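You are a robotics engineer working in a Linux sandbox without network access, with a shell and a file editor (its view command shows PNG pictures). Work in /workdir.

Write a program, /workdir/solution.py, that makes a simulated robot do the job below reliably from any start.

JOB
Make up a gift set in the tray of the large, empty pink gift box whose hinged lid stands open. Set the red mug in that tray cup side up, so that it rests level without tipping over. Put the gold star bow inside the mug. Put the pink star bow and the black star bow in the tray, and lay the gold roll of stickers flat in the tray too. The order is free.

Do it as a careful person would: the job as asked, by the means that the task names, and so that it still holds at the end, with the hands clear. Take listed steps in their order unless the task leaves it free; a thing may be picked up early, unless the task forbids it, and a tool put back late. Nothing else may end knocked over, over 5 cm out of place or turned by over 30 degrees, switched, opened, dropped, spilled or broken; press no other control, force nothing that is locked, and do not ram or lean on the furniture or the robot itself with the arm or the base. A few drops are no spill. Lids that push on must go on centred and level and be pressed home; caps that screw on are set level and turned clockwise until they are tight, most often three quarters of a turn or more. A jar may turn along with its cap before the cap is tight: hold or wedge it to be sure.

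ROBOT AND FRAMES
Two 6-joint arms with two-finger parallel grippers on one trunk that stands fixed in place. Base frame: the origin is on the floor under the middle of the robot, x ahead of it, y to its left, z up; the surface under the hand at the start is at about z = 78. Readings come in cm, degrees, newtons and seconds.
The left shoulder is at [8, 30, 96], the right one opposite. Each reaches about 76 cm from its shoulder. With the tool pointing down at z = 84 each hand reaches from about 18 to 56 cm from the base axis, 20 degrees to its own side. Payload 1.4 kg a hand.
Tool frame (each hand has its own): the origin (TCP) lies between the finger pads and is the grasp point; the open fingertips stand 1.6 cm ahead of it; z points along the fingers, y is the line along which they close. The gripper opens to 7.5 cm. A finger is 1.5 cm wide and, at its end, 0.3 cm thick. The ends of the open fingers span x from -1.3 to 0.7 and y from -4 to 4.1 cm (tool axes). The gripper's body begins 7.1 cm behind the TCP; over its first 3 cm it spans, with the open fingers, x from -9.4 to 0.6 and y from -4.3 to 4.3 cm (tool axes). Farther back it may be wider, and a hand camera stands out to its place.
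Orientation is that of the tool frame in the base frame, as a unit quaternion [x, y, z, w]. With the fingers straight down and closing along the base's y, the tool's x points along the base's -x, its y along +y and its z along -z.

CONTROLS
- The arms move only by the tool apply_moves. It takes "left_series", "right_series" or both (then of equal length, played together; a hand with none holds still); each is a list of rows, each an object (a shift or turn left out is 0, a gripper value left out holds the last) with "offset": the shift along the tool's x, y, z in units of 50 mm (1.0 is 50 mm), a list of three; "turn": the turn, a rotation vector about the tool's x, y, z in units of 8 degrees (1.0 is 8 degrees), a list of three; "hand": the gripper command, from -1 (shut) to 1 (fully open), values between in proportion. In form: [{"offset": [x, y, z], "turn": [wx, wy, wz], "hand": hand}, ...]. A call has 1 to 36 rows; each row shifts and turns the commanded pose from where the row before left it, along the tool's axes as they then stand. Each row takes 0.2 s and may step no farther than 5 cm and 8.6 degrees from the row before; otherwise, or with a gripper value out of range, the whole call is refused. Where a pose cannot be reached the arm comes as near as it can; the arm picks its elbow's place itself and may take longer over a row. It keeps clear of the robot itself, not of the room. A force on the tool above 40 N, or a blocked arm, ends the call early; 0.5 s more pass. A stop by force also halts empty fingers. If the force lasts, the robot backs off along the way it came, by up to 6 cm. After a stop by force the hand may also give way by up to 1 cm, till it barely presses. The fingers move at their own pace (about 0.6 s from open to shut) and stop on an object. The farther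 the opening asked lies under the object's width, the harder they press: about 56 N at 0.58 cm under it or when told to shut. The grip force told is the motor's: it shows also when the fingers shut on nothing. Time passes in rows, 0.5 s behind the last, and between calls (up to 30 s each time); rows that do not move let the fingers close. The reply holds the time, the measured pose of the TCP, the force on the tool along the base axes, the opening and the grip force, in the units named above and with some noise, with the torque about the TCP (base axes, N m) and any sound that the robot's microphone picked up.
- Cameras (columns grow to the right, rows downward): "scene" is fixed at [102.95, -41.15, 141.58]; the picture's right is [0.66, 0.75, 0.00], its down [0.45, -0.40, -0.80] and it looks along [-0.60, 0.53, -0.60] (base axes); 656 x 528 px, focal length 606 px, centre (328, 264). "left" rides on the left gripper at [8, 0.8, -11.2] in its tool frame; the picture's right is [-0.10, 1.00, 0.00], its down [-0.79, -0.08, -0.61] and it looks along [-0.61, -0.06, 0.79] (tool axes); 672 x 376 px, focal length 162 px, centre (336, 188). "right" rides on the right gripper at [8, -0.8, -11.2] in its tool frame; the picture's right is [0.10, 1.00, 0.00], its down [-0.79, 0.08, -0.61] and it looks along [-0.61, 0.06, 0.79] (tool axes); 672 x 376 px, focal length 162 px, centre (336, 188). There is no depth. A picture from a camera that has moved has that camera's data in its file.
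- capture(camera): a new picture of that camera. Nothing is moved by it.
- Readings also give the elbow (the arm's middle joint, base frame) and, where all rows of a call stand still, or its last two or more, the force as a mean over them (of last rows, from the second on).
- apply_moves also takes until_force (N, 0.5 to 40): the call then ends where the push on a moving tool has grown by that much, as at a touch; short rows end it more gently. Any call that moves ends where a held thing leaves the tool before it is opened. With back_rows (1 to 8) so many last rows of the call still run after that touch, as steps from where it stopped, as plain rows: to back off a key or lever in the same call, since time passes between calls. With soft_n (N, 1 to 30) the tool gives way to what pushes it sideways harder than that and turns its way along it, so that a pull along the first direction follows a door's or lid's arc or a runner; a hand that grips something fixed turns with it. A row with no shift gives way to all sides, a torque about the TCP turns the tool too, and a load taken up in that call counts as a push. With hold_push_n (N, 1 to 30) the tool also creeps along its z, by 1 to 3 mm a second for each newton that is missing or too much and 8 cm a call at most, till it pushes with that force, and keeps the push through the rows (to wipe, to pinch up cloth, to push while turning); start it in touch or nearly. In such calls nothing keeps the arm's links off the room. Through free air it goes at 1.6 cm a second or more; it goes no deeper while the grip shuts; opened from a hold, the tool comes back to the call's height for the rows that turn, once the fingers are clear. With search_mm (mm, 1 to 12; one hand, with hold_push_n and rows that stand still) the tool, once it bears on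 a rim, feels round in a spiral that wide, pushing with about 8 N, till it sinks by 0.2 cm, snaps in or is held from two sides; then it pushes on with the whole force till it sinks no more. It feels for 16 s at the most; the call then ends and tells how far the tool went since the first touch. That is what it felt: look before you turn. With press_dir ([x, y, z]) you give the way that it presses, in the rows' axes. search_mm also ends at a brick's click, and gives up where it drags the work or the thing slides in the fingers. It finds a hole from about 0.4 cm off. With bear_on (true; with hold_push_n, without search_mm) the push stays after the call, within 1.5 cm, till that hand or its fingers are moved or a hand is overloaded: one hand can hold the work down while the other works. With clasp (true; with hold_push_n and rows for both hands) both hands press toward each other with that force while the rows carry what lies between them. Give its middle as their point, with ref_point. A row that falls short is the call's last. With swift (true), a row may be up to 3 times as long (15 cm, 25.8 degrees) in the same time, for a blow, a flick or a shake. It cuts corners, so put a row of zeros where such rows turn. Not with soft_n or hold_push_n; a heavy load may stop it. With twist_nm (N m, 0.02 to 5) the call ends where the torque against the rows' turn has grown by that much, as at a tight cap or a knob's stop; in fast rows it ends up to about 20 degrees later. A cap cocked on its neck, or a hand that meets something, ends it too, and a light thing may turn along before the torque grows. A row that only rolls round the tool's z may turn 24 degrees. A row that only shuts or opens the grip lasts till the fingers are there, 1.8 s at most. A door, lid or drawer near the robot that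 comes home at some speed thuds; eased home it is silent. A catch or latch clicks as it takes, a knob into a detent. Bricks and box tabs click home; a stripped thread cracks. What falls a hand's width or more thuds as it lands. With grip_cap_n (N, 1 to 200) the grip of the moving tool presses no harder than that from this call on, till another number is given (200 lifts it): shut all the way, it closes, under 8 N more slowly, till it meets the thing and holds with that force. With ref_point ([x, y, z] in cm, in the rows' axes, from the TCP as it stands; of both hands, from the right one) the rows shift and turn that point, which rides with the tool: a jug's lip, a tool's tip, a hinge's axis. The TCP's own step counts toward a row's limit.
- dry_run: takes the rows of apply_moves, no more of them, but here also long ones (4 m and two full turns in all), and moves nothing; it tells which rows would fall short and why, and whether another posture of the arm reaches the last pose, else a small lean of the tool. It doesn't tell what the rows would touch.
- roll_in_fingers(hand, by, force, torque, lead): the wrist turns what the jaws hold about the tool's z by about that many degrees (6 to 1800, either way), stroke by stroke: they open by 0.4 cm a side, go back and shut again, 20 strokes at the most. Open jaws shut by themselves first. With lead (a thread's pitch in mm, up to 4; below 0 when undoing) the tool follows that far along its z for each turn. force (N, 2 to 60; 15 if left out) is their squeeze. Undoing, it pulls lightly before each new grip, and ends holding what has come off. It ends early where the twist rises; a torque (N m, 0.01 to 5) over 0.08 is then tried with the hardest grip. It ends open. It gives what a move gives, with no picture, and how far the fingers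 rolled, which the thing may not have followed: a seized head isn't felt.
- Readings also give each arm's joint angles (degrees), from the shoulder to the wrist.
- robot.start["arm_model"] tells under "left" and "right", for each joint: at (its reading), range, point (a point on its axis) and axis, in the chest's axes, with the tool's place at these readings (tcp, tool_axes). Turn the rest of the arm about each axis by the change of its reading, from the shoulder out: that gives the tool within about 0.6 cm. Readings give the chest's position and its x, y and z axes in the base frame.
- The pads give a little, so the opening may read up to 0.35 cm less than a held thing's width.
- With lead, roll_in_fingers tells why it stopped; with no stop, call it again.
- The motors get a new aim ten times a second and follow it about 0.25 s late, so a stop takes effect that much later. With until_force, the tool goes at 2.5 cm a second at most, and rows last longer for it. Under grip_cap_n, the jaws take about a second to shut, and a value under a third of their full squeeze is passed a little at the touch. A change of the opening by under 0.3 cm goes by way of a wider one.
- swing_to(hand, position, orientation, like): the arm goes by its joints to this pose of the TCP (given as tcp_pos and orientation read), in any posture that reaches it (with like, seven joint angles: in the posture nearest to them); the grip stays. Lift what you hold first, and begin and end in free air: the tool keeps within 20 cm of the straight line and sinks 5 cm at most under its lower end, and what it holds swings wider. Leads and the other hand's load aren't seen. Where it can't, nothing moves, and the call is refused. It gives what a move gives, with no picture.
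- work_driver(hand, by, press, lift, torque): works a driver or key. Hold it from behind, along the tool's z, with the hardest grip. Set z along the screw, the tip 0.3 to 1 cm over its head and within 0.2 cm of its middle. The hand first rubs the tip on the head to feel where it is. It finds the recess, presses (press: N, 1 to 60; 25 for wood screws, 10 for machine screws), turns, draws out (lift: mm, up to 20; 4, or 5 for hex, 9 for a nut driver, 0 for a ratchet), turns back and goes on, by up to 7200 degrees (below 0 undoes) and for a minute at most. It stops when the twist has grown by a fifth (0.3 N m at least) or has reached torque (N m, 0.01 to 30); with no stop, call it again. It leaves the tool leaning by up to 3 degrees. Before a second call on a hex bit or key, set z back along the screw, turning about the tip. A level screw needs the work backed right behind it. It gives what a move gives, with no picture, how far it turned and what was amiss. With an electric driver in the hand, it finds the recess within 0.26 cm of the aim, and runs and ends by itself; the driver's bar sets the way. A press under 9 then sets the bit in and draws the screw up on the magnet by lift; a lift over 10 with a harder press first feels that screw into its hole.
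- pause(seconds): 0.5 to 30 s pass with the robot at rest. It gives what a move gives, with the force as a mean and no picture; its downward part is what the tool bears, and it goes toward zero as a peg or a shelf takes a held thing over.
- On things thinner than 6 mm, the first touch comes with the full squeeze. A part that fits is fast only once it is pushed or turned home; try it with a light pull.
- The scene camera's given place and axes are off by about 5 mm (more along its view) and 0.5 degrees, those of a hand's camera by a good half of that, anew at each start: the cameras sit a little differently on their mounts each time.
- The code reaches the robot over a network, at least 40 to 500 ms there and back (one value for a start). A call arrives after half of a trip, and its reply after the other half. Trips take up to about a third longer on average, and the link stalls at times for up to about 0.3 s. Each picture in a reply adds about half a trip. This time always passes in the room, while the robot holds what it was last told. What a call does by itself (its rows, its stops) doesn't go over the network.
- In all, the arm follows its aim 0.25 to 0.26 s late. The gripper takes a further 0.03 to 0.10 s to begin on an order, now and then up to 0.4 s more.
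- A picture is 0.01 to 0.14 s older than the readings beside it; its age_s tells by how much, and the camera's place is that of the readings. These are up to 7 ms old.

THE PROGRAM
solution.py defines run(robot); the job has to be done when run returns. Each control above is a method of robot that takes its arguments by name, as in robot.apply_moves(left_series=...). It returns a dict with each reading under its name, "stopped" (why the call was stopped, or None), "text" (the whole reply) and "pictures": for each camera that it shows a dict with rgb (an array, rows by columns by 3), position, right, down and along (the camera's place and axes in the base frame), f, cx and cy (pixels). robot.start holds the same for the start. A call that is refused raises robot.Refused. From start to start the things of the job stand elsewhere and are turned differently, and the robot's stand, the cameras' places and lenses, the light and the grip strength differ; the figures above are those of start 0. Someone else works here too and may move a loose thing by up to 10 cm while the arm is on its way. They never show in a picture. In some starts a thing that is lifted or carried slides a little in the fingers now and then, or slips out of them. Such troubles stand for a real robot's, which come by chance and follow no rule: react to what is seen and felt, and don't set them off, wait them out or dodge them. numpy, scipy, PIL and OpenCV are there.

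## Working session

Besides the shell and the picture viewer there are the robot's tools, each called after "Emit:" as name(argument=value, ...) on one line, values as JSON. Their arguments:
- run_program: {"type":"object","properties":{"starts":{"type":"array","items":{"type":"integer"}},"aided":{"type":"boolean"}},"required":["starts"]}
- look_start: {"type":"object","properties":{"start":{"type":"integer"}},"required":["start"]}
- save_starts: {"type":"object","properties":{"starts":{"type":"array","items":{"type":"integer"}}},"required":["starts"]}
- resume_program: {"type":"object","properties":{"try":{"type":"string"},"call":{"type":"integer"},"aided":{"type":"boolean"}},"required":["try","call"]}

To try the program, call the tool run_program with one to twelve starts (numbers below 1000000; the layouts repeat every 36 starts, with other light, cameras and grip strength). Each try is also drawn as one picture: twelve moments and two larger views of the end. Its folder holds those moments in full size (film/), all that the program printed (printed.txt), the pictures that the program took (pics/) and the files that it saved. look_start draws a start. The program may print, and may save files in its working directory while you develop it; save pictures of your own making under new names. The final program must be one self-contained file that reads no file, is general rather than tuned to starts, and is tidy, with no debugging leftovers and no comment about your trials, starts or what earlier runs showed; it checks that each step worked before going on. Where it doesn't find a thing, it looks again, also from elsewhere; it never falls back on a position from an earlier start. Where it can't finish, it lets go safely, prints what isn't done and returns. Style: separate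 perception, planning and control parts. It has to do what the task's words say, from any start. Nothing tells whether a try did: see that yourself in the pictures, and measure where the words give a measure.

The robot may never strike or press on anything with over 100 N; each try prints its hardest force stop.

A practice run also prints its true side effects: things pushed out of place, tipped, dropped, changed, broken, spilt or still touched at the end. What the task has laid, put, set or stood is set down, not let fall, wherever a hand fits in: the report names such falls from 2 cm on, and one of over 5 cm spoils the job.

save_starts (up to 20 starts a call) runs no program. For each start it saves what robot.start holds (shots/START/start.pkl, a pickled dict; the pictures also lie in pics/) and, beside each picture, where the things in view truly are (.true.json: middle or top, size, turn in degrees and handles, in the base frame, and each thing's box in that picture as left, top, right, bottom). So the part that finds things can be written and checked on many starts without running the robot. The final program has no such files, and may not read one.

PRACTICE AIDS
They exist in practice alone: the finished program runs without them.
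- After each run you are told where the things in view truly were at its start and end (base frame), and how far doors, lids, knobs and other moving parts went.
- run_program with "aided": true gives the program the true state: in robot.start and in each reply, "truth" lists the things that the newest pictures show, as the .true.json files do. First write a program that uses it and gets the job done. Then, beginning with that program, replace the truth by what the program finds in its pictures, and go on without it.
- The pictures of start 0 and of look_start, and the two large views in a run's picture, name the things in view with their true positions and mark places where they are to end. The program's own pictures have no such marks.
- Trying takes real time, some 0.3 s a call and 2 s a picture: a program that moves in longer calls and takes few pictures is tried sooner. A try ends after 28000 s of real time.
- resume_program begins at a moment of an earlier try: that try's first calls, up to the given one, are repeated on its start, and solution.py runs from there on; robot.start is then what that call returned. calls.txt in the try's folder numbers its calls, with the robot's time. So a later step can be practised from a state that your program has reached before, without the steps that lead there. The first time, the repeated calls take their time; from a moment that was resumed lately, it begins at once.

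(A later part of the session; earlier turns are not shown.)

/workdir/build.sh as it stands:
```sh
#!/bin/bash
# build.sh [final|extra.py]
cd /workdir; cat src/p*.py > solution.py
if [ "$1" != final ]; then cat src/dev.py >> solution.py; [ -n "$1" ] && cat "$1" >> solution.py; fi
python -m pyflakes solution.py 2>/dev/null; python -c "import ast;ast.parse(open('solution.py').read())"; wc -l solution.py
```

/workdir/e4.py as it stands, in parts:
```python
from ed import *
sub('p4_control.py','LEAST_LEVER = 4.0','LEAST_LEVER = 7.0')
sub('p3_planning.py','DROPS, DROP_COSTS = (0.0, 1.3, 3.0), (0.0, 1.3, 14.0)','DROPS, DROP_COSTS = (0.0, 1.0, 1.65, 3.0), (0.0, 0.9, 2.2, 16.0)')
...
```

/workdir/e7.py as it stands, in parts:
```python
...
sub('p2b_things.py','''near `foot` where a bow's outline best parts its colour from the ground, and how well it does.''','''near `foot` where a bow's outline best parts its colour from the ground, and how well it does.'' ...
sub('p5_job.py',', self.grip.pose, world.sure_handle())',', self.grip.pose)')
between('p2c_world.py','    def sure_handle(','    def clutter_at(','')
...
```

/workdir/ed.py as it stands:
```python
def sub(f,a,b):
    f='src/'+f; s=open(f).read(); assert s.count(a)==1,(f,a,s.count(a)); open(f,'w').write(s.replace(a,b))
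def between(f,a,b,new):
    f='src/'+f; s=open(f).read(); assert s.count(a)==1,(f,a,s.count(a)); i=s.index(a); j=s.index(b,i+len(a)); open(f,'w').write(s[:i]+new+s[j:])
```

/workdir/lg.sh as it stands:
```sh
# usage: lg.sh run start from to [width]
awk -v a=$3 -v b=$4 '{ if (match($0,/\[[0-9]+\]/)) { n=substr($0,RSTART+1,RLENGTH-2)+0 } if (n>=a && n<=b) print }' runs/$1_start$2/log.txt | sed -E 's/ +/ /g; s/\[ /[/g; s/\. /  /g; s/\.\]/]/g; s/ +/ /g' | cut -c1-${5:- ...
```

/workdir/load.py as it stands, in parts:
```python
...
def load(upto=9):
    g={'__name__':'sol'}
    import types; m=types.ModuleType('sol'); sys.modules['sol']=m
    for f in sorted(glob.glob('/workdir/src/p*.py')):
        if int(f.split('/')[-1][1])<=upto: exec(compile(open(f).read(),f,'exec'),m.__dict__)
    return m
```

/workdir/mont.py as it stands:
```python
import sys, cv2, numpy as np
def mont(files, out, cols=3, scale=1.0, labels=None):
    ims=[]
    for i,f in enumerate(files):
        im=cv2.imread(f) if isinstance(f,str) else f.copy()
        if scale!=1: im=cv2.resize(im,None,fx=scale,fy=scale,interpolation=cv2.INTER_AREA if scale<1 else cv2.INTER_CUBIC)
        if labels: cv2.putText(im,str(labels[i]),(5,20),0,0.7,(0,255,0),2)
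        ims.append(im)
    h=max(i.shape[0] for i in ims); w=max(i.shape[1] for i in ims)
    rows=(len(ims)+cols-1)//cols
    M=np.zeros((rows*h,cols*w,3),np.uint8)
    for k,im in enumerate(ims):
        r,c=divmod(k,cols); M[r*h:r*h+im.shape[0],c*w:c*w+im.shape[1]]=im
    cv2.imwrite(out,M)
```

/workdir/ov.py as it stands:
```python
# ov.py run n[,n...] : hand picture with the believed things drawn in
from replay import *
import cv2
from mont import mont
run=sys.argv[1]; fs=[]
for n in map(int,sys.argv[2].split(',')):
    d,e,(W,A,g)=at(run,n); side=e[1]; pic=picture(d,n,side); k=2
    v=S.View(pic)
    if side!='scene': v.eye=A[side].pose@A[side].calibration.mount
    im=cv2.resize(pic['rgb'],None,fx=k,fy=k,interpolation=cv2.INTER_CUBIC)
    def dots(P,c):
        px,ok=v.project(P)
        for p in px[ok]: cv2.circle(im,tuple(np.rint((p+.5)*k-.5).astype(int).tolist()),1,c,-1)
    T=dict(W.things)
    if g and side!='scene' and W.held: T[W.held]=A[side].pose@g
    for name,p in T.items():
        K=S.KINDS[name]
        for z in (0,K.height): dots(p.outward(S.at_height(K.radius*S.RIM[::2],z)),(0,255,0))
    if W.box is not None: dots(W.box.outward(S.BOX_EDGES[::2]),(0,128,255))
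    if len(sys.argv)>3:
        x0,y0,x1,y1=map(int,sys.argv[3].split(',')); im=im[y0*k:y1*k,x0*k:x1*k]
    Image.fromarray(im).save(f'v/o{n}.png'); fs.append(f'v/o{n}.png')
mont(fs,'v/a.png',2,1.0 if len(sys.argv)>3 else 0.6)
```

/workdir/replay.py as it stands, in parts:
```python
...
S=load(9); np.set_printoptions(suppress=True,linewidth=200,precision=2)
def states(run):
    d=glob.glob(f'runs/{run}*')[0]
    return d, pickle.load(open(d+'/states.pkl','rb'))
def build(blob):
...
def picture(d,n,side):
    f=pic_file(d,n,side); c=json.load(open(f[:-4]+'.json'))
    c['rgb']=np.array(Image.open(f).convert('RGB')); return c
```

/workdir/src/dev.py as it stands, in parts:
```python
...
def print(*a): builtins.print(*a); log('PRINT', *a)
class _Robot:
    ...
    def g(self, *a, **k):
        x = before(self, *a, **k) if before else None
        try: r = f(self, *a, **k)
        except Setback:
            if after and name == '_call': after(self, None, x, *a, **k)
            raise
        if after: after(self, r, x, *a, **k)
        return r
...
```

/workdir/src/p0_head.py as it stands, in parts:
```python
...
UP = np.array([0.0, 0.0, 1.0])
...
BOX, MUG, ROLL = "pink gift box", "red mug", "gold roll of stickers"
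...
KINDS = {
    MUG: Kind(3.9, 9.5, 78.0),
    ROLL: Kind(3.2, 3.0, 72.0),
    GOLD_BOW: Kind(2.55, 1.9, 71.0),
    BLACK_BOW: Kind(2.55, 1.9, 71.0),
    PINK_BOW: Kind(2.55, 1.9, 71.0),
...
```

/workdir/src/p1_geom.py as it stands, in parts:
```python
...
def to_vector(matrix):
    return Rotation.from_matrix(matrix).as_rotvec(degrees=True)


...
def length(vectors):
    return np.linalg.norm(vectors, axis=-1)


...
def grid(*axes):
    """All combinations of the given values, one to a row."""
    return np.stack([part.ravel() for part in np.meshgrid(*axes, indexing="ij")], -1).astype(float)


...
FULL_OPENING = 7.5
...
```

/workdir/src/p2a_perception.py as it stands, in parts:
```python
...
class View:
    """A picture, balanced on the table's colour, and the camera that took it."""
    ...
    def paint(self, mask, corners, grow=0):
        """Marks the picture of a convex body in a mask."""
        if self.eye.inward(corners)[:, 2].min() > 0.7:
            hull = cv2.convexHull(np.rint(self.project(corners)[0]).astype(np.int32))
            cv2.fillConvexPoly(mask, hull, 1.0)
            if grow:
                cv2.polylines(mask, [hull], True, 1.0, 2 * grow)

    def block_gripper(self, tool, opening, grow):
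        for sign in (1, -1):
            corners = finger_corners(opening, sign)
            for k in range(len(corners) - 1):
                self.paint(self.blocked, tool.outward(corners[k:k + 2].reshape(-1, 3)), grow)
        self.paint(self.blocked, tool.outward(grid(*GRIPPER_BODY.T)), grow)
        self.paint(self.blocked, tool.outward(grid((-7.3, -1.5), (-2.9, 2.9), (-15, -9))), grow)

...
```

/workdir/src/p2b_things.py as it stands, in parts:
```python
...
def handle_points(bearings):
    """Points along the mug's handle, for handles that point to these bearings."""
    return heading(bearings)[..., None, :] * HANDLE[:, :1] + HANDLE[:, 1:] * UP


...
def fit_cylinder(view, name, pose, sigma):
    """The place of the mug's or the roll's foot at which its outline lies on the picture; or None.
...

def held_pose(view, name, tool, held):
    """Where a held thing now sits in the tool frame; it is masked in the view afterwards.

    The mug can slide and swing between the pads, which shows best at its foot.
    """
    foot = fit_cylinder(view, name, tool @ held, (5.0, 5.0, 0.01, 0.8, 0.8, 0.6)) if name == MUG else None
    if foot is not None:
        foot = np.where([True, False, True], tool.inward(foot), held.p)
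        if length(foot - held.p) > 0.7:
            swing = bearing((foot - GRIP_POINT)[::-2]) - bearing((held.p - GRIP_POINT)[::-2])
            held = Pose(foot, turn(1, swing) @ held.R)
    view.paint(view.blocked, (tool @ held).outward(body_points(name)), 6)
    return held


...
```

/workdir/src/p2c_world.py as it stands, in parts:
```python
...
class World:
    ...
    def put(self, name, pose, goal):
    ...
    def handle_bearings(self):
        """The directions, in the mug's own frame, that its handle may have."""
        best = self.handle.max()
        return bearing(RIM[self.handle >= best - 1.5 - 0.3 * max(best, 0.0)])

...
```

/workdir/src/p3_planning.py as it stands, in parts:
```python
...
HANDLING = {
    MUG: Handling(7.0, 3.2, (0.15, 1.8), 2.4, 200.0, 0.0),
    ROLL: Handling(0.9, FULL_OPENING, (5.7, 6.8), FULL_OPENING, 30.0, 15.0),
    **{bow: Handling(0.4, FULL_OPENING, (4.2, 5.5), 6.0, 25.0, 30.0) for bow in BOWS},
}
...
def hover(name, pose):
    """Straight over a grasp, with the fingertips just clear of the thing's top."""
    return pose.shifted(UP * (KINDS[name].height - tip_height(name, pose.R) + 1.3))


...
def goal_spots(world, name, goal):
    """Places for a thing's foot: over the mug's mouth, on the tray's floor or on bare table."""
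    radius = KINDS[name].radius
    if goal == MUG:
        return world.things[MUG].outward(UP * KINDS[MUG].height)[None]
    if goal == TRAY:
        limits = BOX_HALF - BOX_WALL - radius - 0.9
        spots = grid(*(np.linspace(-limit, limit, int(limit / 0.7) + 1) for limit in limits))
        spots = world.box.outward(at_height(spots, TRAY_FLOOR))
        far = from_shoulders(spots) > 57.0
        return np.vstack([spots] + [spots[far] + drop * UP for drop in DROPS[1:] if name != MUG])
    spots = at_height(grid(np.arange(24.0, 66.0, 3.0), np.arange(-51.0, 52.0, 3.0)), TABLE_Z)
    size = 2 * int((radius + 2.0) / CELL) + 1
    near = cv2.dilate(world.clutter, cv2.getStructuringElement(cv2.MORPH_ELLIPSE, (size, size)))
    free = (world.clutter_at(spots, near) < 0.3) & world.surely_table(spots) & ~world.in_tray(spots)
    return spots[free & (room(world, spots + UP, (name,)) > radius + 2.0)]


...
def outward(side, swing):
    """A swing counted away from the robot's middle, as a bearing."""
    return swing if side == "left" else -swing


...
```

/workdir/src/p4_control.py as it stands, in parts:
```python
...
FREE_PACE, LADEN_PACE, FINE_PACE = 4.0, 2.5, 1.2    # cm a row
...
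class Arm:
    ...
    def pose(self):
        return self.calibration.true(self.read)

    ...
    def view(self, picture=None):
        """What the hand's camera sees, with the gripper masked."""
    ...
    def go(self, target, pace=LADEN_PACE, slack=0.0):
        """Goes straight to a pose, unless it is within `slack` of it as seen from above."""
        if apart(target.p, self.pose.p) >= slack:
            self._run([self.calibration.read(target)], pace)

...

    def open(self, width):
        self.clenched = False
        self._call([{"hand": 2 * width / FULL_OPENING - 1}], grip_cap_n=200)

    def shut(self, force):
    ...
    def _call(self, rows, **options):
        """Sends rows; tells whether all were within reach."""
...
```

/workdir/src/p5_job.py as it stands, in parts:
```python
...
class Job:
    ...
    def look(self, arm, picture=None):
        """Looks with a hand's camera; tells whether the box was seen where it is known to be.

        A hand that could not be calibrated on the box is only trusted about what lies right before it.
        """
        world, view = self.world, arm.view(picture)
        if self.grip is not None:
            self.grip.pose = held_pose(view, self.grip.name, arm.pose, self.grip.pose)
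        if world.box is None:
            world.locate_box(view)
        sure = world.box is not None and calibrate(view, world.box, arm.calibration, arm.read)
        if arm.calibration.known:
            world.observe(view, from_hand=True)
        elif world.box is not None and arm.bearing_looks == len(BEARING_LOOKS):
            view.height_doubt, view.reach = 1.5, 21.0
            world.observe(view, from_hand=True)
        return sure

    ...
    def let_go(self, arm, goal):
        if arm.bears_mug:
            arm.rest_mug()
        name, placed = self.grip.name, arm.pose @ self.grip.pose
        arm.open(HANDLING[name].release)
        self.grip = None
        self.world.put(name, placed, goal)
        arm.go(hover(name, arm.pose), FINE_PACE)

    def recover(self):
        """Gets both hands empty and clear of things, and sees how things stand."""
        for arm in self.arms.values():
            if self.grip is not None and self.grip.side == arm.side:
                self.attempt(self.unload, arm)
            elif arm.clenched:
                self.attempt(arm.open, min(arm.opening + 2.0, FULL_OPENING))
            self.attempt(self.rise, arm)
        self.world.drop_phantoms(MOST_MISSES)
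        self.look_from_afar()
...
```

```bash
cd /workdir && cat src/p2c_world.py; grep -n "def handle_points" -A12 src/*.py; grep -n "def paint" -A16 src/p2a_perception.py; grep -n "def body_points" -A10 src/*.py
```

```text
# ---- What is known of the table ------------------------------------------------------

TRAY, TABLE = "tray", "table"
CELL = 0.5
CELLS = at_height(grid(*(np.arange(axis[0], axis[-1], CELL) for axis in WORK_AREA)), TABLE_Z).reshape(
    len(np.arange(WORK_AREA[0][0], WORK_AREA[0][-1], CELL)), -1, 3)
CLOSE_RANGE = 30.0   # of a hand's camera, within which it is trusted over the scene camera
SLACK = 4.5          # by which two cameras may differ about one place


def hand_range(view):
    """How far off a hand's camera sees the table steeply enough."""
    return min(2.2 * (view.eye.p[2] - TABLE_Z), view.reach)


class World:
    """The box, the things and the free table, as last seen."""

    def __init__(self):
        self.box = None
        self.things = {}                   # name: pose of the middle of its foot
        self.handle = np.zeros(len(RIM))   # evidence for the handle's direction in the mug's own frame
        self.held = None
        self.unseen = set()                # things that have been put down and not been seen since
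        self.faint = set()                 # bows that have only been made out dimly, from afar
        self.bow_let_go = None             # where the gold bow may have left the mug unnoticed
        self.bow_seen_in_mug = False
        self.decoys = {name: [] for name in KINDS}
        self.misses = []                   # grasps that failed: name, place, tool axes
        self.taken_from = []               # places on the table where things have been picked up
        self.stops_made = dict.fromkeys(KINDS, 0)
        self.clutter = np.full(CELLS.shape[:2], 0.5, np.float32)

    def slabs(self):
        return [BEAM] + [(self.box @ frame, half) for frame, half in BOX_SLABS if self.box is not None]

    def in_tray(self, points, margin=0.0):
        return (np.abs(self.box.inward(points)[..., :2]) < BOX_HALF - BOX_WALL - margin).all(-1)

    def on_ground(self, points):
        return at_height(points, TABLE_Z + TRAY_FLOOR * self.in_tray(at_height(points, TABLE_Z)))

    def surely_table(self, points):
        """Whether points lie between the box and places where things stand or stood."""
        corners = self.box.outward(at_height(grid((-1, 1), (-1, 1)) * (BOX_HALF - 4.0), 0.0))
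        places = np.vstack([corners, *self.taken_from, *(pose.p for pose in self.things.values())])
        edges = ConvexHull(places[:, :2]).equations
        return (points[:, :2] @ edges[:, :2].T + edges[:, 2] < 0.5).all(1)

    def is_done(self, name):
        if name == GOLD_BOW:
            return self.bow_let_go is not None and name not in self.things
        return name in self.things and bool(self.in_tray(self.things[name].p, KINDS[name].radius - 1.0))

    def undone(self):
        return [name for name in (GOLD_BOW, ROLL, PINK_BOW, BLACK_BOW, MUG) if not self.is_done(name)]

    def missing(self):
        return [name for name in self.undone() if name not in self.things]

    def take(self, name):
        self.held = name
        self.misses.pop()
        self.faint.discard(name)
        self.taken_from.append(self.things[name].p)
        if name == GOLD_BOW:
            self.bow_let_go = None
        if name == MUG:
            self.bow_seen_in_mug = False
        return self.things.pop(name)

    def put(self, name, pose, goal):
        self.held = None
        if goal == MUG:
            self.bow_let_go = pose.p
            return
        self.things[name] = Pose(self.on_ground(pose.p), turn(2, bearing(pose.R[:, 0])))
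        self.unseen.add(name)
        self.stops_made[name] += goal == TABLE

    def lose(self, name, place):
        self.held = None
        self.decoys[name].clear()
        if name == MUG and self.bow_let_go is not None:
            self.bow_let_go = place

    def expect_miss(self, name, axes):
        """Counts a grasp as missed until the thing is taken."""
        self.misses.append((name, self.things[name].p, axes))

    def missed_axes(self, name):
        return [axes for other, place, axes in self.misses if other == name and apart(place, self.things[name].p) < 2.0]

    def drop_phantoms(self, most_misses):
        """Stops believing in things that the fingers keep missing."""
        for name in list(self.things):
            if len(self.missed_axes(name)) >= most_misses:
                self.decoys[name].append(self.things.pop(name).p)
                self.misses = [miss for miss in self.misses if miss[0] != name]

    def drop_look_alikes(self):
        """Stops believing in the bows that are left over when no hand can get at them."""
        for name in self.undone():
            if name in BOWS and name in self.things and MUG in self.things:
                self.decoys[name].append(self.things.pop(name).p)

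    def handle_bearings(self):
        """The directions, in the mug's own frame, that its handle may have."""
        best = self.handle.max()
        return bearing(RIM[self.handle >= best - 1.5 - 0.3 * max(best, 0.0)])

    def clutter_at(self, points, clutter=None):
        cells = (points[..., :2] - CELLS[0, 0, :2]) / CELL
        return View.sample(self.clutter if clutter is None else clutter, cells[..., ::-1])

    def locate_box(self, view):
        """Finds the box in the scene camera's picture, or follows it if it has been moved."""
        box = None
        if self.box is not None:
            box, fit = settle_box(view, self.box)
            if fit.share < 0.6:
                box = None
        box = box or find_box(view)
        if self.box is None:
            self.box = box
        elif box is not None and length(box.outward(BOX_EDGES) - self.box.outward(BOX_EDGES)).max() > 1.2:
            for name, pose in self.things.items():
                if self.in_tray(pose.p):
                    self.things[name] = box @ self.box.inverse() @ pose
                    self.unseen.add(name)
            self.box = box

    def observe(self, view, from_hand):
        """Takes in what a picture shows; its camera must be placed in the same frame as the box."""
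        view.screen_slabs(self.slabs())
        for foot, radius, top in POSTS:
            view.screen_body(np.vstack([at_height(foot + radius * RIM[::9], z) for z in (BEAM[0].p[2], top)]))
        for name in KINDS:
            if name == self.held or (name == GOLD_BOW and self.bow_seen_in_mug):
                continue
            foot = self._track(view, name, from_hand)
            if name not in self.things:
                continue
            pose = self.things[name] if foot is None else Pose(foot, self.things[name].R)
            if name == MUG and foot is not None:
                self.handle = 0.8 * self.handle + handle_evidence(view.toward(foot), pose)
            if name == MUG and from_hand and self.held != GOLD_BOW:
                self._check_mug(view, pose)
            self._cover(view, name, pose)
        self._map_clutter(view, from_hand)

    def _check_mug(self, view, pose):
        gold = gold_in_mug(view, pose)
        if gold:
            self.bow_let_go, self.bow_seen_in_mug = pose.p, True
            self.things.pop(GOLD_BOW, None)
        elif gold is not None and not self.bow_seen_in_mug:
            self.bow_let_go = None

    def _candidates(self, view, name, from_hand):
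        """Places where the picture may show the thing, and how much it looks so."""
        feet = self.on_ground(CELLS[::2, ::2].reshape(-1, 3))
        pixels, seen = view.project(feet + UP * min(KINDS[name].height / 2, 3.0))
        seen &= view.sample(cv2.dilate(view.member[name], np.ones((7, 7))), pixels) > 0.4
        seen &= self.in_tray(feet) | (from_shoulders(feet) < KINDS[name].reach)
        if from_hand:
            seen &= apart(feet, view.eye.p) < hand_range(view)
        if name == GOLD_BOW and self.bow_let_go is not None:
            seen &= apart(feet, self.bow_let_go) < 20.0
        feet = feet[seen]
        return feet, likeness(view, name, feet)[0] if len(feet) else np.zeros(0)

    def _track(self, view, name, from_hand):
        """Finds, follows or loses one thing; tells where the picture shows its foot, if it does."""
        if name in self.things and from_hand and apart(self.things[name].p, view.eye.p) < CLOSE_RANGE:
            foot = self._refine(view, name, self.things[name].p, True)
            if foot is not None:
                self._note(name, foot, True, SLACK)
                return foot
        feet, score = self._candidates(view, name, from_hand)
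        close = from_hand & (apart(feet, view.eye.p) < CLOSE_RANGE)
        for decoy in self.decoys[name]:
            score -= 0.5 * (apart(feet, decoy) < SLACK) * ~close
        if name in self.faint and (name not in self.things or (score > 0.75).any()):
            self.faint.remove(name)
            self.things.pop(name, None)
        if name in self.things:
            shift = apart(feet, self.things[name].p)
            if not (score[shift < SLACK] > 0.3).any():
                self._doubt(view, name, from_hand)
            if name in self.things:
                score += np.select([shift < SLACK, close & (shift < 12.0)], [0.3, -0.2], -np.inf)
        for _ in range(3):
            if not len(feet) or score.max() < 0.6:
                break
            best = score.argmax()
            foot = self._refine(view, name, feet[best], close[best])
            if foot is not None:
                if name in BOWS and name not in self.things and score[best] < 0.7:
                    self.faint.add(name)
                self._note(name, foot, close[best], SLACK + 1.0 if from_hand else 2.5)
                return foot
            score[apart(feet, feet[best]) < 3.0] = 0.0
        return None

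    def _doubt(self, view, name, from_hand):
        """Forgets a thing that is not seen although its place is in plain sight.

        For a thing in the tray that takes a second look, close and well placed.
        """
        foot = self.things[name].p
        away = apart(foot, view.eye.p)
        if from_hand and not (9.0 * (name == MUG) < away < min(CLOSE_RANGE, hand_range(view))):
            return
        if likeness(view, name, foot[None])[1][0] < 0.8 or view.project(foot + SLACK * RIM)[1].mean() < 0.8:
            return
        if not self.is_done(name):
            del self.things[name]
            self.decoys[name] += [foot] * from_hand
        elif name in self.unseen and from_hand and view.height_doubt < 0.5:
            del self.things[name]
        else:
            self.unseen.add(name)

    def _refine(self, view, name, foot, close):
        """The place near `foot` at which the thing's outline fits the picture; or None."""
        view, doubt = view.toward(foot), view.height_doubt * close
        ground = self.on_ground(foot)[2]
        foot = at_height(foot, np.clip(foot[2], ground - 2.5 * doubt, ground + 2.5 * doubt))
        if name in BOWS:
            foot, score = fit_bow(view, name, foot, doubt)
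            return foot if score > 0.25 or not close else None
        return fit_cylinder(view, name, Pose(foot, np.eye(3)), (0.01, 0.01, 0.01, 0.8, 0.8, 0.01 + 0.7 * doubt))

    def _note(self, name, foot, close, slack):
        """Takes a sighting. One from afar only counts if the thing is new or has moved by more than `slack`."""
        known = self.things.get(name)
        self.unseen.discard(name)
        if close:
            self.faint.discard(name)
        if known is None or apart(foot, known.p) > slack:
            self.things[name] = Pose(foot, np.eye(3))
            if name == MUG:
                self.handle[:] = 0.0
        elif close:
            self.things[name] = Pose(foot, known.R)
        for other in BOWS if close else ():
            if other != name and other in self.things and apart(self.things[other].p, foot) < KINDS[name].radius + 0.3:
                del self.things[other]

    @staticmethod
    def _cover(view, name, pose):
        """Hides a known thing from the search for the others."""
        mask = np.zeros_like(view.screen)
        view.paint(mask, pose.outward(body_points(name)), 2)
        if name == MUG:
            handle = np.zeros_like(mask)
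            view.paint(handle, pose.outward(handle_points(bearing(RIM[::6])).reshape(-1, 3)), 4)
            handle *= (1 - mask) * cv2.dilate(np.float32(view.member[MUG] > 0.5), np.ones((5, 5)))
            mask, view.blocked = mask + handle, np.maximum(view.blocked, handle)
        for other in BOWS:
            view.member[other] = view.member[other] * (1 - mask)
        view.screen_body(pose.outward(body_points(name)))

    def _map_clutter(self, view, from_hand):
        bare = (view.light > 0.5) & (np.abs(view.redness) < 0.12) & (np.abs(view.yellowness) < 0.25)
        pixels, seen = view.project(CELLS)
        away = apart(CELLS, view.eye.p)
        seen &= view.clear(pixels) & (view.sample(view.screen, pixels) > away)
        if from_hand:
            seen &= away < hand_range(view)
        self.clutter[seen] = view.sample(cv2.dilate(np.float32(~bare), np.ones((2, 2))), pixels)[seen]
src/p2b_things.py:82:def handle_points(bearings):
src/p2b_things.py-83-    """Points along the mug's handle, for handles that point to these bearings."""
src/p2b_things.py-84-    return heading(bearings)[..., None, :] * HANDLE[:, :1] + HANDLE[:, 1:] * UP
src/p2b_things.py-85-
src/p2b_things.py-86-
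src/p2b_things.py-87-def silhouettes(view, name, feet):
src/p2b_things.py-88-    """Pixels of the middles of things that stand on `feet`, and the ways from there to their outlines."""
src/p2b_things.py-89-    kind = KINDS[name]
src/p2b_things.py-90-    middles = feet + UP * kind.height / 2
src/p2b_things.py-91-    sight = unit(middles - view.eye.p)
src/p2b_things.py-92-    across = unit(np.cross(sight, UP))
src/p2b_things.py-93-    normals = (np.cos(SIGHT_ANGLES)[:, None] * np.cross(across, sight)[:, None]
src/p2b_things.py-94-               + np.sin(SIGHT_ANGLES)[:, None] * across[:, None])
107:    def paint(self, mask, corners, grow=0):
108-        """Marks the picture of a convex body in a mask."""
109-        if self.eye.inward(corners)[:, 2].min() > 0.7:
110-            hull = cv2.convexHull(np.rint(self.project(corners)[0]).astype(np.int32))
111-            cv2.fillConvexPoly(mask, hull, 1.0)
112-            if grow:
113-                cv2.polylines(mask, [hull], True, 1.0, 2 * grow)
114-
115-    def block_gripper(self, tool, opening, grow):
116-        for sign in (1, -1):
117-            corners = finger_corners(opening, sign)
118-            for k in range(len(corners) - 1):
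119-                self.paint(self.blocked, tool.outward(corners[k:k + 2].reshape(-1, 3)), grow)
120-        self.paint(self.blocked, tool.outward(grid(*GRIPPER_BODY.T)), grow)
121-        self.paint(self.blocked, tool.outward(grid((-7.3, -1.5), (-2.9, 2.9), (-15, -9))), grow)
122-
123-    def screen_slabs(self, slabs):
src/p2b_things.py:75:def body_points(name):
src/p2b_things.py-76-    """Points on a thing's surface, in its own frame (from the middle of its foot), ring by ring."""
src/p2b_things.py-77-    kind = KINDS[name]
src/p2b_things.py-78-    heights = np.linspace(0.4, kind.height, 19) if name == MUG else np.linspace(0.0, kind.height, 7)
src/p2b_things.py-79-    return np.vstack([at_height(kind.radius * RIM, z) for z in heights])
src/p2b_things.py-80-
src/p2b_things.py-81-
src/p2b_things.py-82-def handle_points(bearings):
src/p2b_things.py-83-    """Points along the mug's handle, for handles that point to these bearings."""
src/p2b_things.py-84-    return heading(bearings)[..., None, :] * HANDLE[:, :1] + HANDLE[:, 1:] * UP
src/p2b_things.py-85-
```

```bash
cd /workdir && cp -r src src_bak8 && python3 - <<'EOF'
from ed import sub
sub('p2b_things.py','''def held_pose(view, name, tool, held):
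    """Where a held thing now sits in the tool frame; it is masked in the view afterwards.

    The mug can slide and swing between the pads, which shows best at its foot.
    """
    foot = fit_cylinder(view, name, tool @ held, (5.0, 5.0, 0.01, 0.8, 0.8, 0.6)) if name == MUG else None
    if foot is not None:
''','''def held_pose(view, name, tool, held, handle_bearings):
    """Where a held thing now sits in the tool frame; it is masked in the view afterwards.

    The mug can slide and swing between the pads, which shows best at its foot.
    """
    foot = None
    if name == MUG:
        for handle in handle_points(handle_bearings):
            view.paint(view.blocked, (tool @ held).outward((handle[:, None] + 0.9 * AXES).reshape(-1, 3)), 2)
        foot = fit_cylinder(view, name, tool @ held, (5.0, 5.0, 0.01, 0.8, 0.8, 0.6))
    if foot is not None:
''')
sub('p2b_things.py','def handle_points(bearings):','def handle_points(bearings):')
sub('p5_job.py','held_pose(view, self.grip.name, arm.pose, self.grip.pose)','held_pose(view, self.grip.name, arm.pose, self.grip.pose, world.handle_bearings())')
EOF
sed -n 1,12p src/p2b_things.py; sed -n 66,76p src/p2b_things.py; grep -n "^RIM\|^def grid" -A3 src/*.py
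```

```text
# ---- The robot's hands ---------------------------------------------------------------

# The edges that bound a finger as its camera sees it (y from the pad): ends, points to use, way outward.
FINGER_OUTLINE = [((0.7, 0.22, 1.2), (0.7, 0.67, -1.1), 7, (0, 1, 0)),
                  ((0.7, 0.78, -1.6), (0.7, 2.15, -4.8), 9, (0, 1, 0)),
                  ((-1.5, 0.17, 1.0), (-4.5, 0.36, -2.2), 10, (0, -1, 0)),
                  ((0.52, 0.12, 1.54), (0.52, 0.18, 1.54), 2, (1, 0, 1))]


@dataclass


# ---- Round things --------------------------------------------------------------------

RIM = heading(np.arange(0.0, 360.0, 5.0))
SIGHT_ANGLES = np.radians(np.arange(0.0, 360.0, 20.0))
RIBBON_SIZE = {GOLD_BOW: 0.955, PINK_BOW: 0.975, BLACK_BOW: 1.0}   # of a bow's patch of colour against its outline


def body_points(name):
    """Points on a thing's surface, in its own frame (from the middle of its foot), ring by ring."""
src/p1_geom.py:59:def grid(*axes):
src/p1_geom.py-60-    """All combinations of the given values, one to a row."""
src/p1_geom.py-61-    return np.stack([part.ravel() for part in np.meshgrid(*axes, indexing="ij")], -1).astype(float)
src/p1_geom.py-62-
--
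src/p2b_things.py:70:RIM = heading(np.arange(0.0, 360.0, 5.0))
src/p2b_things.py-71-SIGHT_ANGLES = np.radians(np.arange(0.0, 360.0, 20.0))
src/p2b_things.py-72-RIBBON_SIZE = {GOLD_BOW: 0.955, PINK_BOW: 0.975, BLACK_BOW: 1.0}   # of a bow's patch of colour against its outline
src/p2b_things.py-73-
--
src/p3_planning.py:123:RIM_DEPTHS = rim_depths()
src/p3_planning.py-124-
src/p3_planning.py-125-
src/p3_planning.py-126-def tip_height(name, axes):
```

```bash
cd /workdir && python3 - <<'EOF'
from ed import sub
sub('p2b_things.py','''        for handle in handle_points(handle_bearings):
            view.paint(view.blocked, (tool @ held).outward((handle[:, None] + 0.9 * AXES).reshape(-1, 3)), 2)
''','''        for handle in handle_points(handle_bearings)[:, :, None] + grid(*[(-0.6, 0.6)] * 3):
            view.paint(view.blocked, (tool @ held).outward(handle.reshape(-1, 3)), 2)
''')
EOF
./build.sh; cat > t_held3.py <<'EOF'
from replay import *
import sys, glob
rows=[]
for d in sorted(glob.glob('runs/0[23]*_start*')):
    if d[5:8]<'026': continue
    try: st=pickle.load(open(d+'/states.pkl','rb'))
    except Exception: continue
    first=None
    for e in st:
        n,side,b,a,T=e
        try: W,A,g=build(b); W2,A2,g2=build(a)
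        except Exception: break
        if W.held!=S.MUG or g is None: first=None; continue
        if side=='scene' or g2 is None: continue
        arm=A[side]; arm.read=A2[side].read; arm.opening=A2[side].opening
        if first is None: first=cur=g; w0=arm.opening; n0=n
        t=[t for t in T if t['name']=='mug']
        if not t: continue
        v=S.View(picture(d,n,side)); v.eye=arm.pose@arm.calibration.mount; v.block_gripper(arm.pose,arm.opening,2)
        old=cur; cur=S.held_pose(v,S.MUG,arm.pose,cur,W.handle_bearings())
        tt=t[0].get('tilt',0) or 0
        tilt=lambda g: np.degrees(np.arccos(np.clip((A2[side].pose@g).R[2,2],-1,1)))
        sw=S.to_vector(cur.R@first.R.T)[1]
        rows.append((d[5:],n,arm.opening,w0,tilt(first),tilt(g2),tilt(cur),tt,sw,len(W.handle_bearings()),S.length(g2.p-g.p),S.length(cur.p-old.p)))
print(len(rows))
for r in rows:
    if r[-1]>0 or r[-2]>0 or abs(r[6]-r[7])>6: print('%s n%d w %.2f w0 %.2f nominal %.0f was %.0f now %.0f true %.0f swing %.0f h%d moved %.1f %.1f'%r)
R=np.array([r[4:8] for r in rows]); print('rms',np.sqrt(((R[:,:3]-R[:,3:])**2).mean(0)))
EOF
python3 t_held3.py
```

```text
2217 solution.py
167
028_start146 n153 w 0.70 w0 0.77 nominal 1 was 6 now 6 true 5 swing -6 h3 moved 0.9 1.0
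028_start188 n128 w 0.60 w0 0.74 nominal 1 was 10 now 10 true 8 swing -11 h3 moved 1.8 1.8
028_start81 n184 w 0.58 w0 0.74 nominal 0 was 12 now 12 true 9 swing -12 h4 moved 2.0 2.0
029_start186 n194 w 0.73 w0 0.73 nominal 2 was 3 now 3 true 3 swing -5 h3 moved 0.7 0.8
031_start142 n165 w 0.75 w0 0.75 nominal 2 was 4 now 4 true 5 swing -6 h2 moved 0.9 0.9
031_start142 n183 w 0.61 w0 0.75 nominal 7 was 7 now 7 true 5 swing -14 h2 moved 1.3 1.3
031_start237 n158 w 0.82 w0 0.82 nominal 1 was 22 now 1 true 3 swing 0 h2 moved 3.1 0.0
032_start142 n158 w 0.78 w0 0.78 nominal 4 was 3 now 3 true 4 swing -6 h1 moved 0.9 0.9
032_start202 n178 w 0.85 w0 0.85 nominal 5 was 1 now 1 true 2 swing -4 h4 moved 1.0 1.0
033_start202 n199 w 0.70 w0 0.77 nominal 3 was 1 now 1 true 2 swing -5 h4 moved 0.8 0.8
033_start260 n190 w 0.36 w0 0.36 nominal 2 was 5 now 5 true 10 swing 4 h2 moved 2.7 2.7
033_start266 n154 w 0.64 w0 0.64 nominal 3 was 4 now 4 true 4 swing -6 h5 moved 1.1 1.1
033_start267 n150 w 0.65 w0 0.73 nominal 3 was 3 now 3 true 3 swing 0 h2 moved 0.9 0.0
033_start267 n187 w 0.63 w0 0.71 nominal 4 was 3 now 3 true 4 swing -6 h2 moved 1.1 1.1
033_start267 n222 w 0.68 w0 0.68 nominal 2 was 2 now 2 true 2 swing -1 h3 moved 0.8 0.7
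033_start267 n225 w 0.59 w0 0.68 nominal 4 was 5 now 4 true 4 swing -6 h3 moved 0.9 0.8
034_start262 n153 w 0.64 w0 0.72 nominal 2 was 6 now 6 true 5 swing -7 h2 moved 1.1 1.0
034_start267 n151 w 0.71 w0 0.71 nominal 2 was 7 now 2 true 6 swing 0 h2 moved 1.4 0.0
034_start267 n154 w 0.71 w0 0.71 nominal 5 was 4 now 2 true 3 swing -7 h2 moved 0.0 1.1
034_start305 n151 w 0.63 w0 0.63 nominal 3 was 7 now 7 true 6 swing -9 h3 moved 1.4 1.4
034_start305 n188 w 0.60 w0 0.66 nominal 3 was 4 now 4 true 3 swing -6 h3 moved 1.2 1.2
034_start309 n156 w 0.80 w0 0.80 nominal 2 was 8 now 2 true 2 swing 0 h3 moved 1.2 0.0
034_start309 n159 w 0.80 w0 0.80 nominal 6 was 18 now 6 true 7 swing 0 h3 moved 2.3 0.0
034_start309 n222 w 0.54 w0 0.71 nominal 1 was 9 now 9 true 6 swing -9 h3 moved 1.8 1.8
rms [2.42 4.19 1.22]
```

```bash
cd /workdir && python3 - <<'EOF'
from ed import sub
sub('p3_planning.py','''        return world.things[MUG].outward(UP * KINDS[MUG].height)[None]''','''        return world.things[MUG].outward(UP * (KINDS[MUG].height + 0.5))[None]''')
sub('p4_control.py','''    def open(self, width):
        self.clenched = False
        self._call([{"hand": 2 * width / FULL_OPENING - 1}], grip_cap_n=200)
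''','''    def open(self, width, force=200.0):
        self.clenched = False
        self._call([{"hand": 2 * width / FULL_OPENING - 1}], grip_cap_n=force)
''')
sub('p5_job.py','''        self.world.put(name, placed, goal)
        arm.go(hover(name, arm.pose), FINE_PACE)
''','''        self.world.put(name, placed, goal)
        if goal == MUG:
            self.narrow_fingers(arm, name)
        arm.go(hover(name, arm.pose), FINE_PACE)

    @staticmethod
    def narrow_fingers(arm, name):
        """Keeps the fingers from jamming in the mug's mouth, unless what they let go is still between them."""
        arm.open(KINDS[name].radius, HANDLING[name].force)
        if arm.opening > HANDLING[name].widths[0]:
            arm.open(HANDLING[name].release)
''')
EOF
./lg.sh 034 291 128 165 200 | sed -e 's/ star\[.*$//' | cut -c1-190
```

```text
 [128] t182.2 r rows 20 at [31.43 -55.32 96.69] [-45 20 -0] lag [-0.02 0.14 -0.31] [0.3 -0 0.7 -0.4 -0.4 -0.3] F [-2 2 -2] w 6.02 g 0.0 
PICK red mug left [7 65 0] rim 1 -> table [39 9 78] cost 9.9
 [130] t184.1 l rows 1 at [31.54 55.49 97.01] [45 20 0] lag [0.08 0.03 0.01] [-0.1 -0.1 0.1 -0.3 0.1 -0 ] F [-1 -0 -1] w 3.22 g 0.1 
 [131] t189.1 l rows 21 at [74.43 17.3 91.96] [8 65 -1] lag [-0.17 0.23 0.46] [0.2 -1.3 1.5 -0.4 -0.3 0.2] F [-7 3 0] w 3.22 g 0.2 
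LOOK [133] left True twist [0.7 0.4 -1.9] shift [-0.16 0.05 -0.36] | red mu[75.6 13.7] gold r[74.8 -14 ] pink s[70.8 -20.4] black [73 -25.9] h3
 truth mug[75.5 13.9 82.7]
 [134] t191.3 l rows 1 at [74.67 17.35 91.11] [8 66 -1] lag [0.15 0.04 1.09] [0.1 -0.5 -1 0.9 -0.1 0.1] F [1 0 3] w 3.22 g 0.1 
LOOK [135] left True twist [0.8 0.4 -1.9] shift [-0.33 0.06 -0.29] | red mu[72.7 13.5] gold r[74.8 -14 ] pink s[70.8 -20.4] black [73 -25.9] h3
 truth mug[75.5 13.9 82.7]
 [136] t193.5 l rows 3 at [72.24 17.05 88.57] [3 61 3] lag [0.17 0.12 -0.6 ] [0.1 0.9 -0.5 -0.2 -0 0 ] F [8 -1 -1] w 3.22 g 0.1 
 [137] t194.3 l rows 1 at [71.75 17.08 89.38] [3 61 3] lag [0.16 0.13 -0.75] [0.1 1.1 -0.7 -0 -0 -0 ] F [5 -1 -2] w 3.22 g 0.0 
 [138] t195.2 l rows 1 at [71.51 17.09 89.71] [3 61 3] lag [0.04 0.12 -0.85] [0.1 0.9 -0.3 -0 -0.1 0 ] F [13 -4 -1] w 3.22 g 0.0 
 settled 3 err [0.07 0.02 0.31] rot 4.2
LOOK [139] left True twist [1 0.5 -2 ] shift [-0.41 0.12 -0.34] | red mu[75.5 13.8] gold r[74.8 -14 ] pink s[70.8 -20.4] black [73 -25.9] h3
 truth mug[75.4 13.9 82.7]<tool [4.2 -3.8 6.4]>
 [140] t196.8 l rows 2 at [73.69 17 91.65] [6 65 0] lag [-0.06 -0.4 0.81] [-0.3 -1 0.7 -0.6 0 0.1] F [-10 3 0] w 3.22 g 0.0 
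 [141] t197.8 l rows 2 at [74.14 17.57 90.22] [6 64 1] lag [-0.13 -0.29 0.54] [-0.3 -0.8 0.7 -0.2 0 0 ] F [-8 2 -0] w 3.22 g 0.1 
 [142] t198.6 l rows 1 at [74.41 17.52 90.2 ] [7 65 1] lag [-0.06 -0.22 0.7 ] [-0.2 -0.9 0.5 -0.2 0 0.1] F [-10 3 0] w 3.22 g 0.1 
 settled 3 err [0.02 -0.09 -0.27] rot 0.5
LOOK [143] left True twist [0.9 0.3 -2.1] shift [-0.44 -0.21 -0.22] | red mu[72.8 13.6] gold r[74.8 -14 ] pink s[70.8 -20.4] black [73 -25.9] h3
 truth mug[75.4 13.9 82.7]<tool [6.6 -3.4 3.7]>
 [144] t200.6 l rows 2 at [72.44 17.32 88.55] [3 61 4] lag [0.05 0.05 -0.73] [0 0.8 -0.2 -0.3 0.1 -0 ] F [13 -4 -1] w 3.22 g 0.1 
 [145] t201.4 l rows 1 at [72.08 17.31 89.59] [3 61 3] lag [0.24 0.23 -0.67] [0.3 1.2 -1.1 0.3 -0.2 0 ] F [12 -3 -2] w 3.22 g 0.1 
 [146] t202.2 l rows 1 at [71.78 17.12 89.76] [3 61 3] lag [0.24 0.21 -0.78] [0.3 1.3 -1.1 0.2 -0.1 0.1] F [8 -1 -0] w 3.22 g 0.0 
 settled 3 err [-0.09 0.04 0.26] rot 4.6
 [147] t203.0 l rows 1 at [71.56 17.16 88.88] [3 60 3] lag [0.07 0.25 -0.65] [0.3 0.8 -0.6 0.4 -0.3 -0.1] F [10 -2 0] w 3.22 g 0.1 
 [148] t203.8 l rows 1 at [71.77 17.12 88.87] [3 61 3] lag [0.21 0.21 0.33] [0.3 0.2 -1 0.7 -0.2 0 ] F [5 -0 2] w 3.22 g 0.0 
 [149] t204.6 l rows 1 at [71.82 17.1 88.52] [4 62 2] lag [0.31 0.19 0.98] [0.3 -0.5 -0.6 0.1 -0.3 0 ] F [1 -0 1] w 3.22 g 0.0 
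 [150] t205.4 l rows 1 at [71.95 16.97 88.35] [4 63 2] lag [0.51 0.06 1.82] [0.2 -1.1 -0.6 -0.4 -0 -0 ] F [1 0 2] w 3.22 g 0.1 
 [151] t206.2 l rows 1 at [72.16 16.93 88.15] [5 64 1] lag [0.87 -0.1 2.63] [0.1 -1.4 -0.7 -1.5 -0 0 ] F [-6 2 4] w 3.22 g 0.1 
 lowered 5 err [-0.47 0.23 -0.82] rot 1.1
PRINT Setback: the fingers met something over the red mug
RECOVER [] set()
 [152] t207.6 l rows 4 at [72.01 17.05 92.83] [5 63 2] lag [-0.15 0.12 -1.17] [0 0.5 1 -0.6 0.1 0 ] F [11 -3 -1] w 3.22 g 0.0 
LOOK [153] scene None | red mu[75.3 14.3] gold r[74.8 -14 ] pink s[70.8 -20.4] black [73 -25.9] h3
 truth mug[75.4 14 82.7]
PICK red mug left [-33 65 0] rim -1 -> table [54 6 78] cost 10.7
 [154] t209.8 l rows 1 at [71.99 16.99 92.83] [5 63 2] lag [-0.17 0.06 -1.17] [0 0.5 1.1 -0.7 -0 -0 ] F [4 -0 -0] w 3.22 g 0.0 
 [155] t212.1 l rows 7 at [72.79 11.52 92.34] [-32 65 0] lag [0.08 -0.08 0.84] [-0.1 -0.4 -0.9 0.8 0.4 0.4] F [-3 0 1] w 3.22 g 0.0 
LOOK [157] left True twist [0.9 0.6 -2.2] shift [-0.24 -0.36 -0.32] | red mu[75.6 13.9] gold r[74.8 -14 ] pink s[70.8 -20.4] black [73 -25.9] h4
 truth mug[75.4 14 82.7]
 [158] t214.6 l rows 1 at [73.08 11.09 91.01] [-33 66 1] lag [0.02 -0.02 0.99] [-0.1 -1 0.4 -0.2 0.2 0.1] F [-9 3 0] w 3.22 g 0.1 
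LOOK [159] left True twist [0.9 0.7 -2.3] shift [-0.21 -0.27 -0.25] | red mu[75.6 13.9] gold r[74.8 -14 ] pink s[70.8 -20.4] black [73 -25.9] h4
 truth mug[75.4 14 82.7]
 [160] t216.1 l rows 1 at [72.99 11.01 90.62] [-33 65 0] lag [0.12 -0.12 1.27] [-0.1 -1.1 0.2 -0.4 0 0.2] F [6 -2 1] w 3.22 g 0.0 
 [161] t216.9 l rows 1 at [72.93 11.17 89.9 ] [-33 65 -0] lag [0.04 -0.09 0.96] [-0.1 -1 0.5 -0.4 0.1 0.1] F [-9 2 0] w 3.22 g 0.1 
 settled 2 err [0.1 -0.03 0.12] rot 0.2
 [162] t217.7 l rows 1 at [72.98 11.15 89.09] [-32 65 -0] lag [0.04 -0.11 1.15] [-0.1 -1 -0.2 0.5 0.1 0.1] F [-0 0 2] w 3.22 g 0.0 
 [163] t218.5 l rows 1 at [73 11.19 88.11] [-32 65 -0] lag [0.06 -0.07 1.17] [-0 -1 -0.2 0.5 -0 0.1] F [1 0 2] w 3.22 g 0.0 
 [164] t219.3 l rows 1 at [73.03 11.25 87.21] [-32 65 -0] lag [0.09 -0.01 1.04] [-0 -0.9 -0.3 0.6 0.1 0.1] F [-9 2 2] w 3.22 g 0.0 
 lowered 3 err [0 -0.11 0.12] rot 0.6
 [165] t220.4 l rows 1 at [73.2 11.2 87.38] [-33 65 1] lag [0.26 -0.06 1.21] [-0 -0.8 -0.4 0 0.1 -0.1] F [-4 0 2] w 0.78 g 56.7 
```

```bash
cd /workdir && ./build.sh && python3 ov.py 034_start291 133,135,139,143 150,0,520,300
```

```text
2226 solution.py
```

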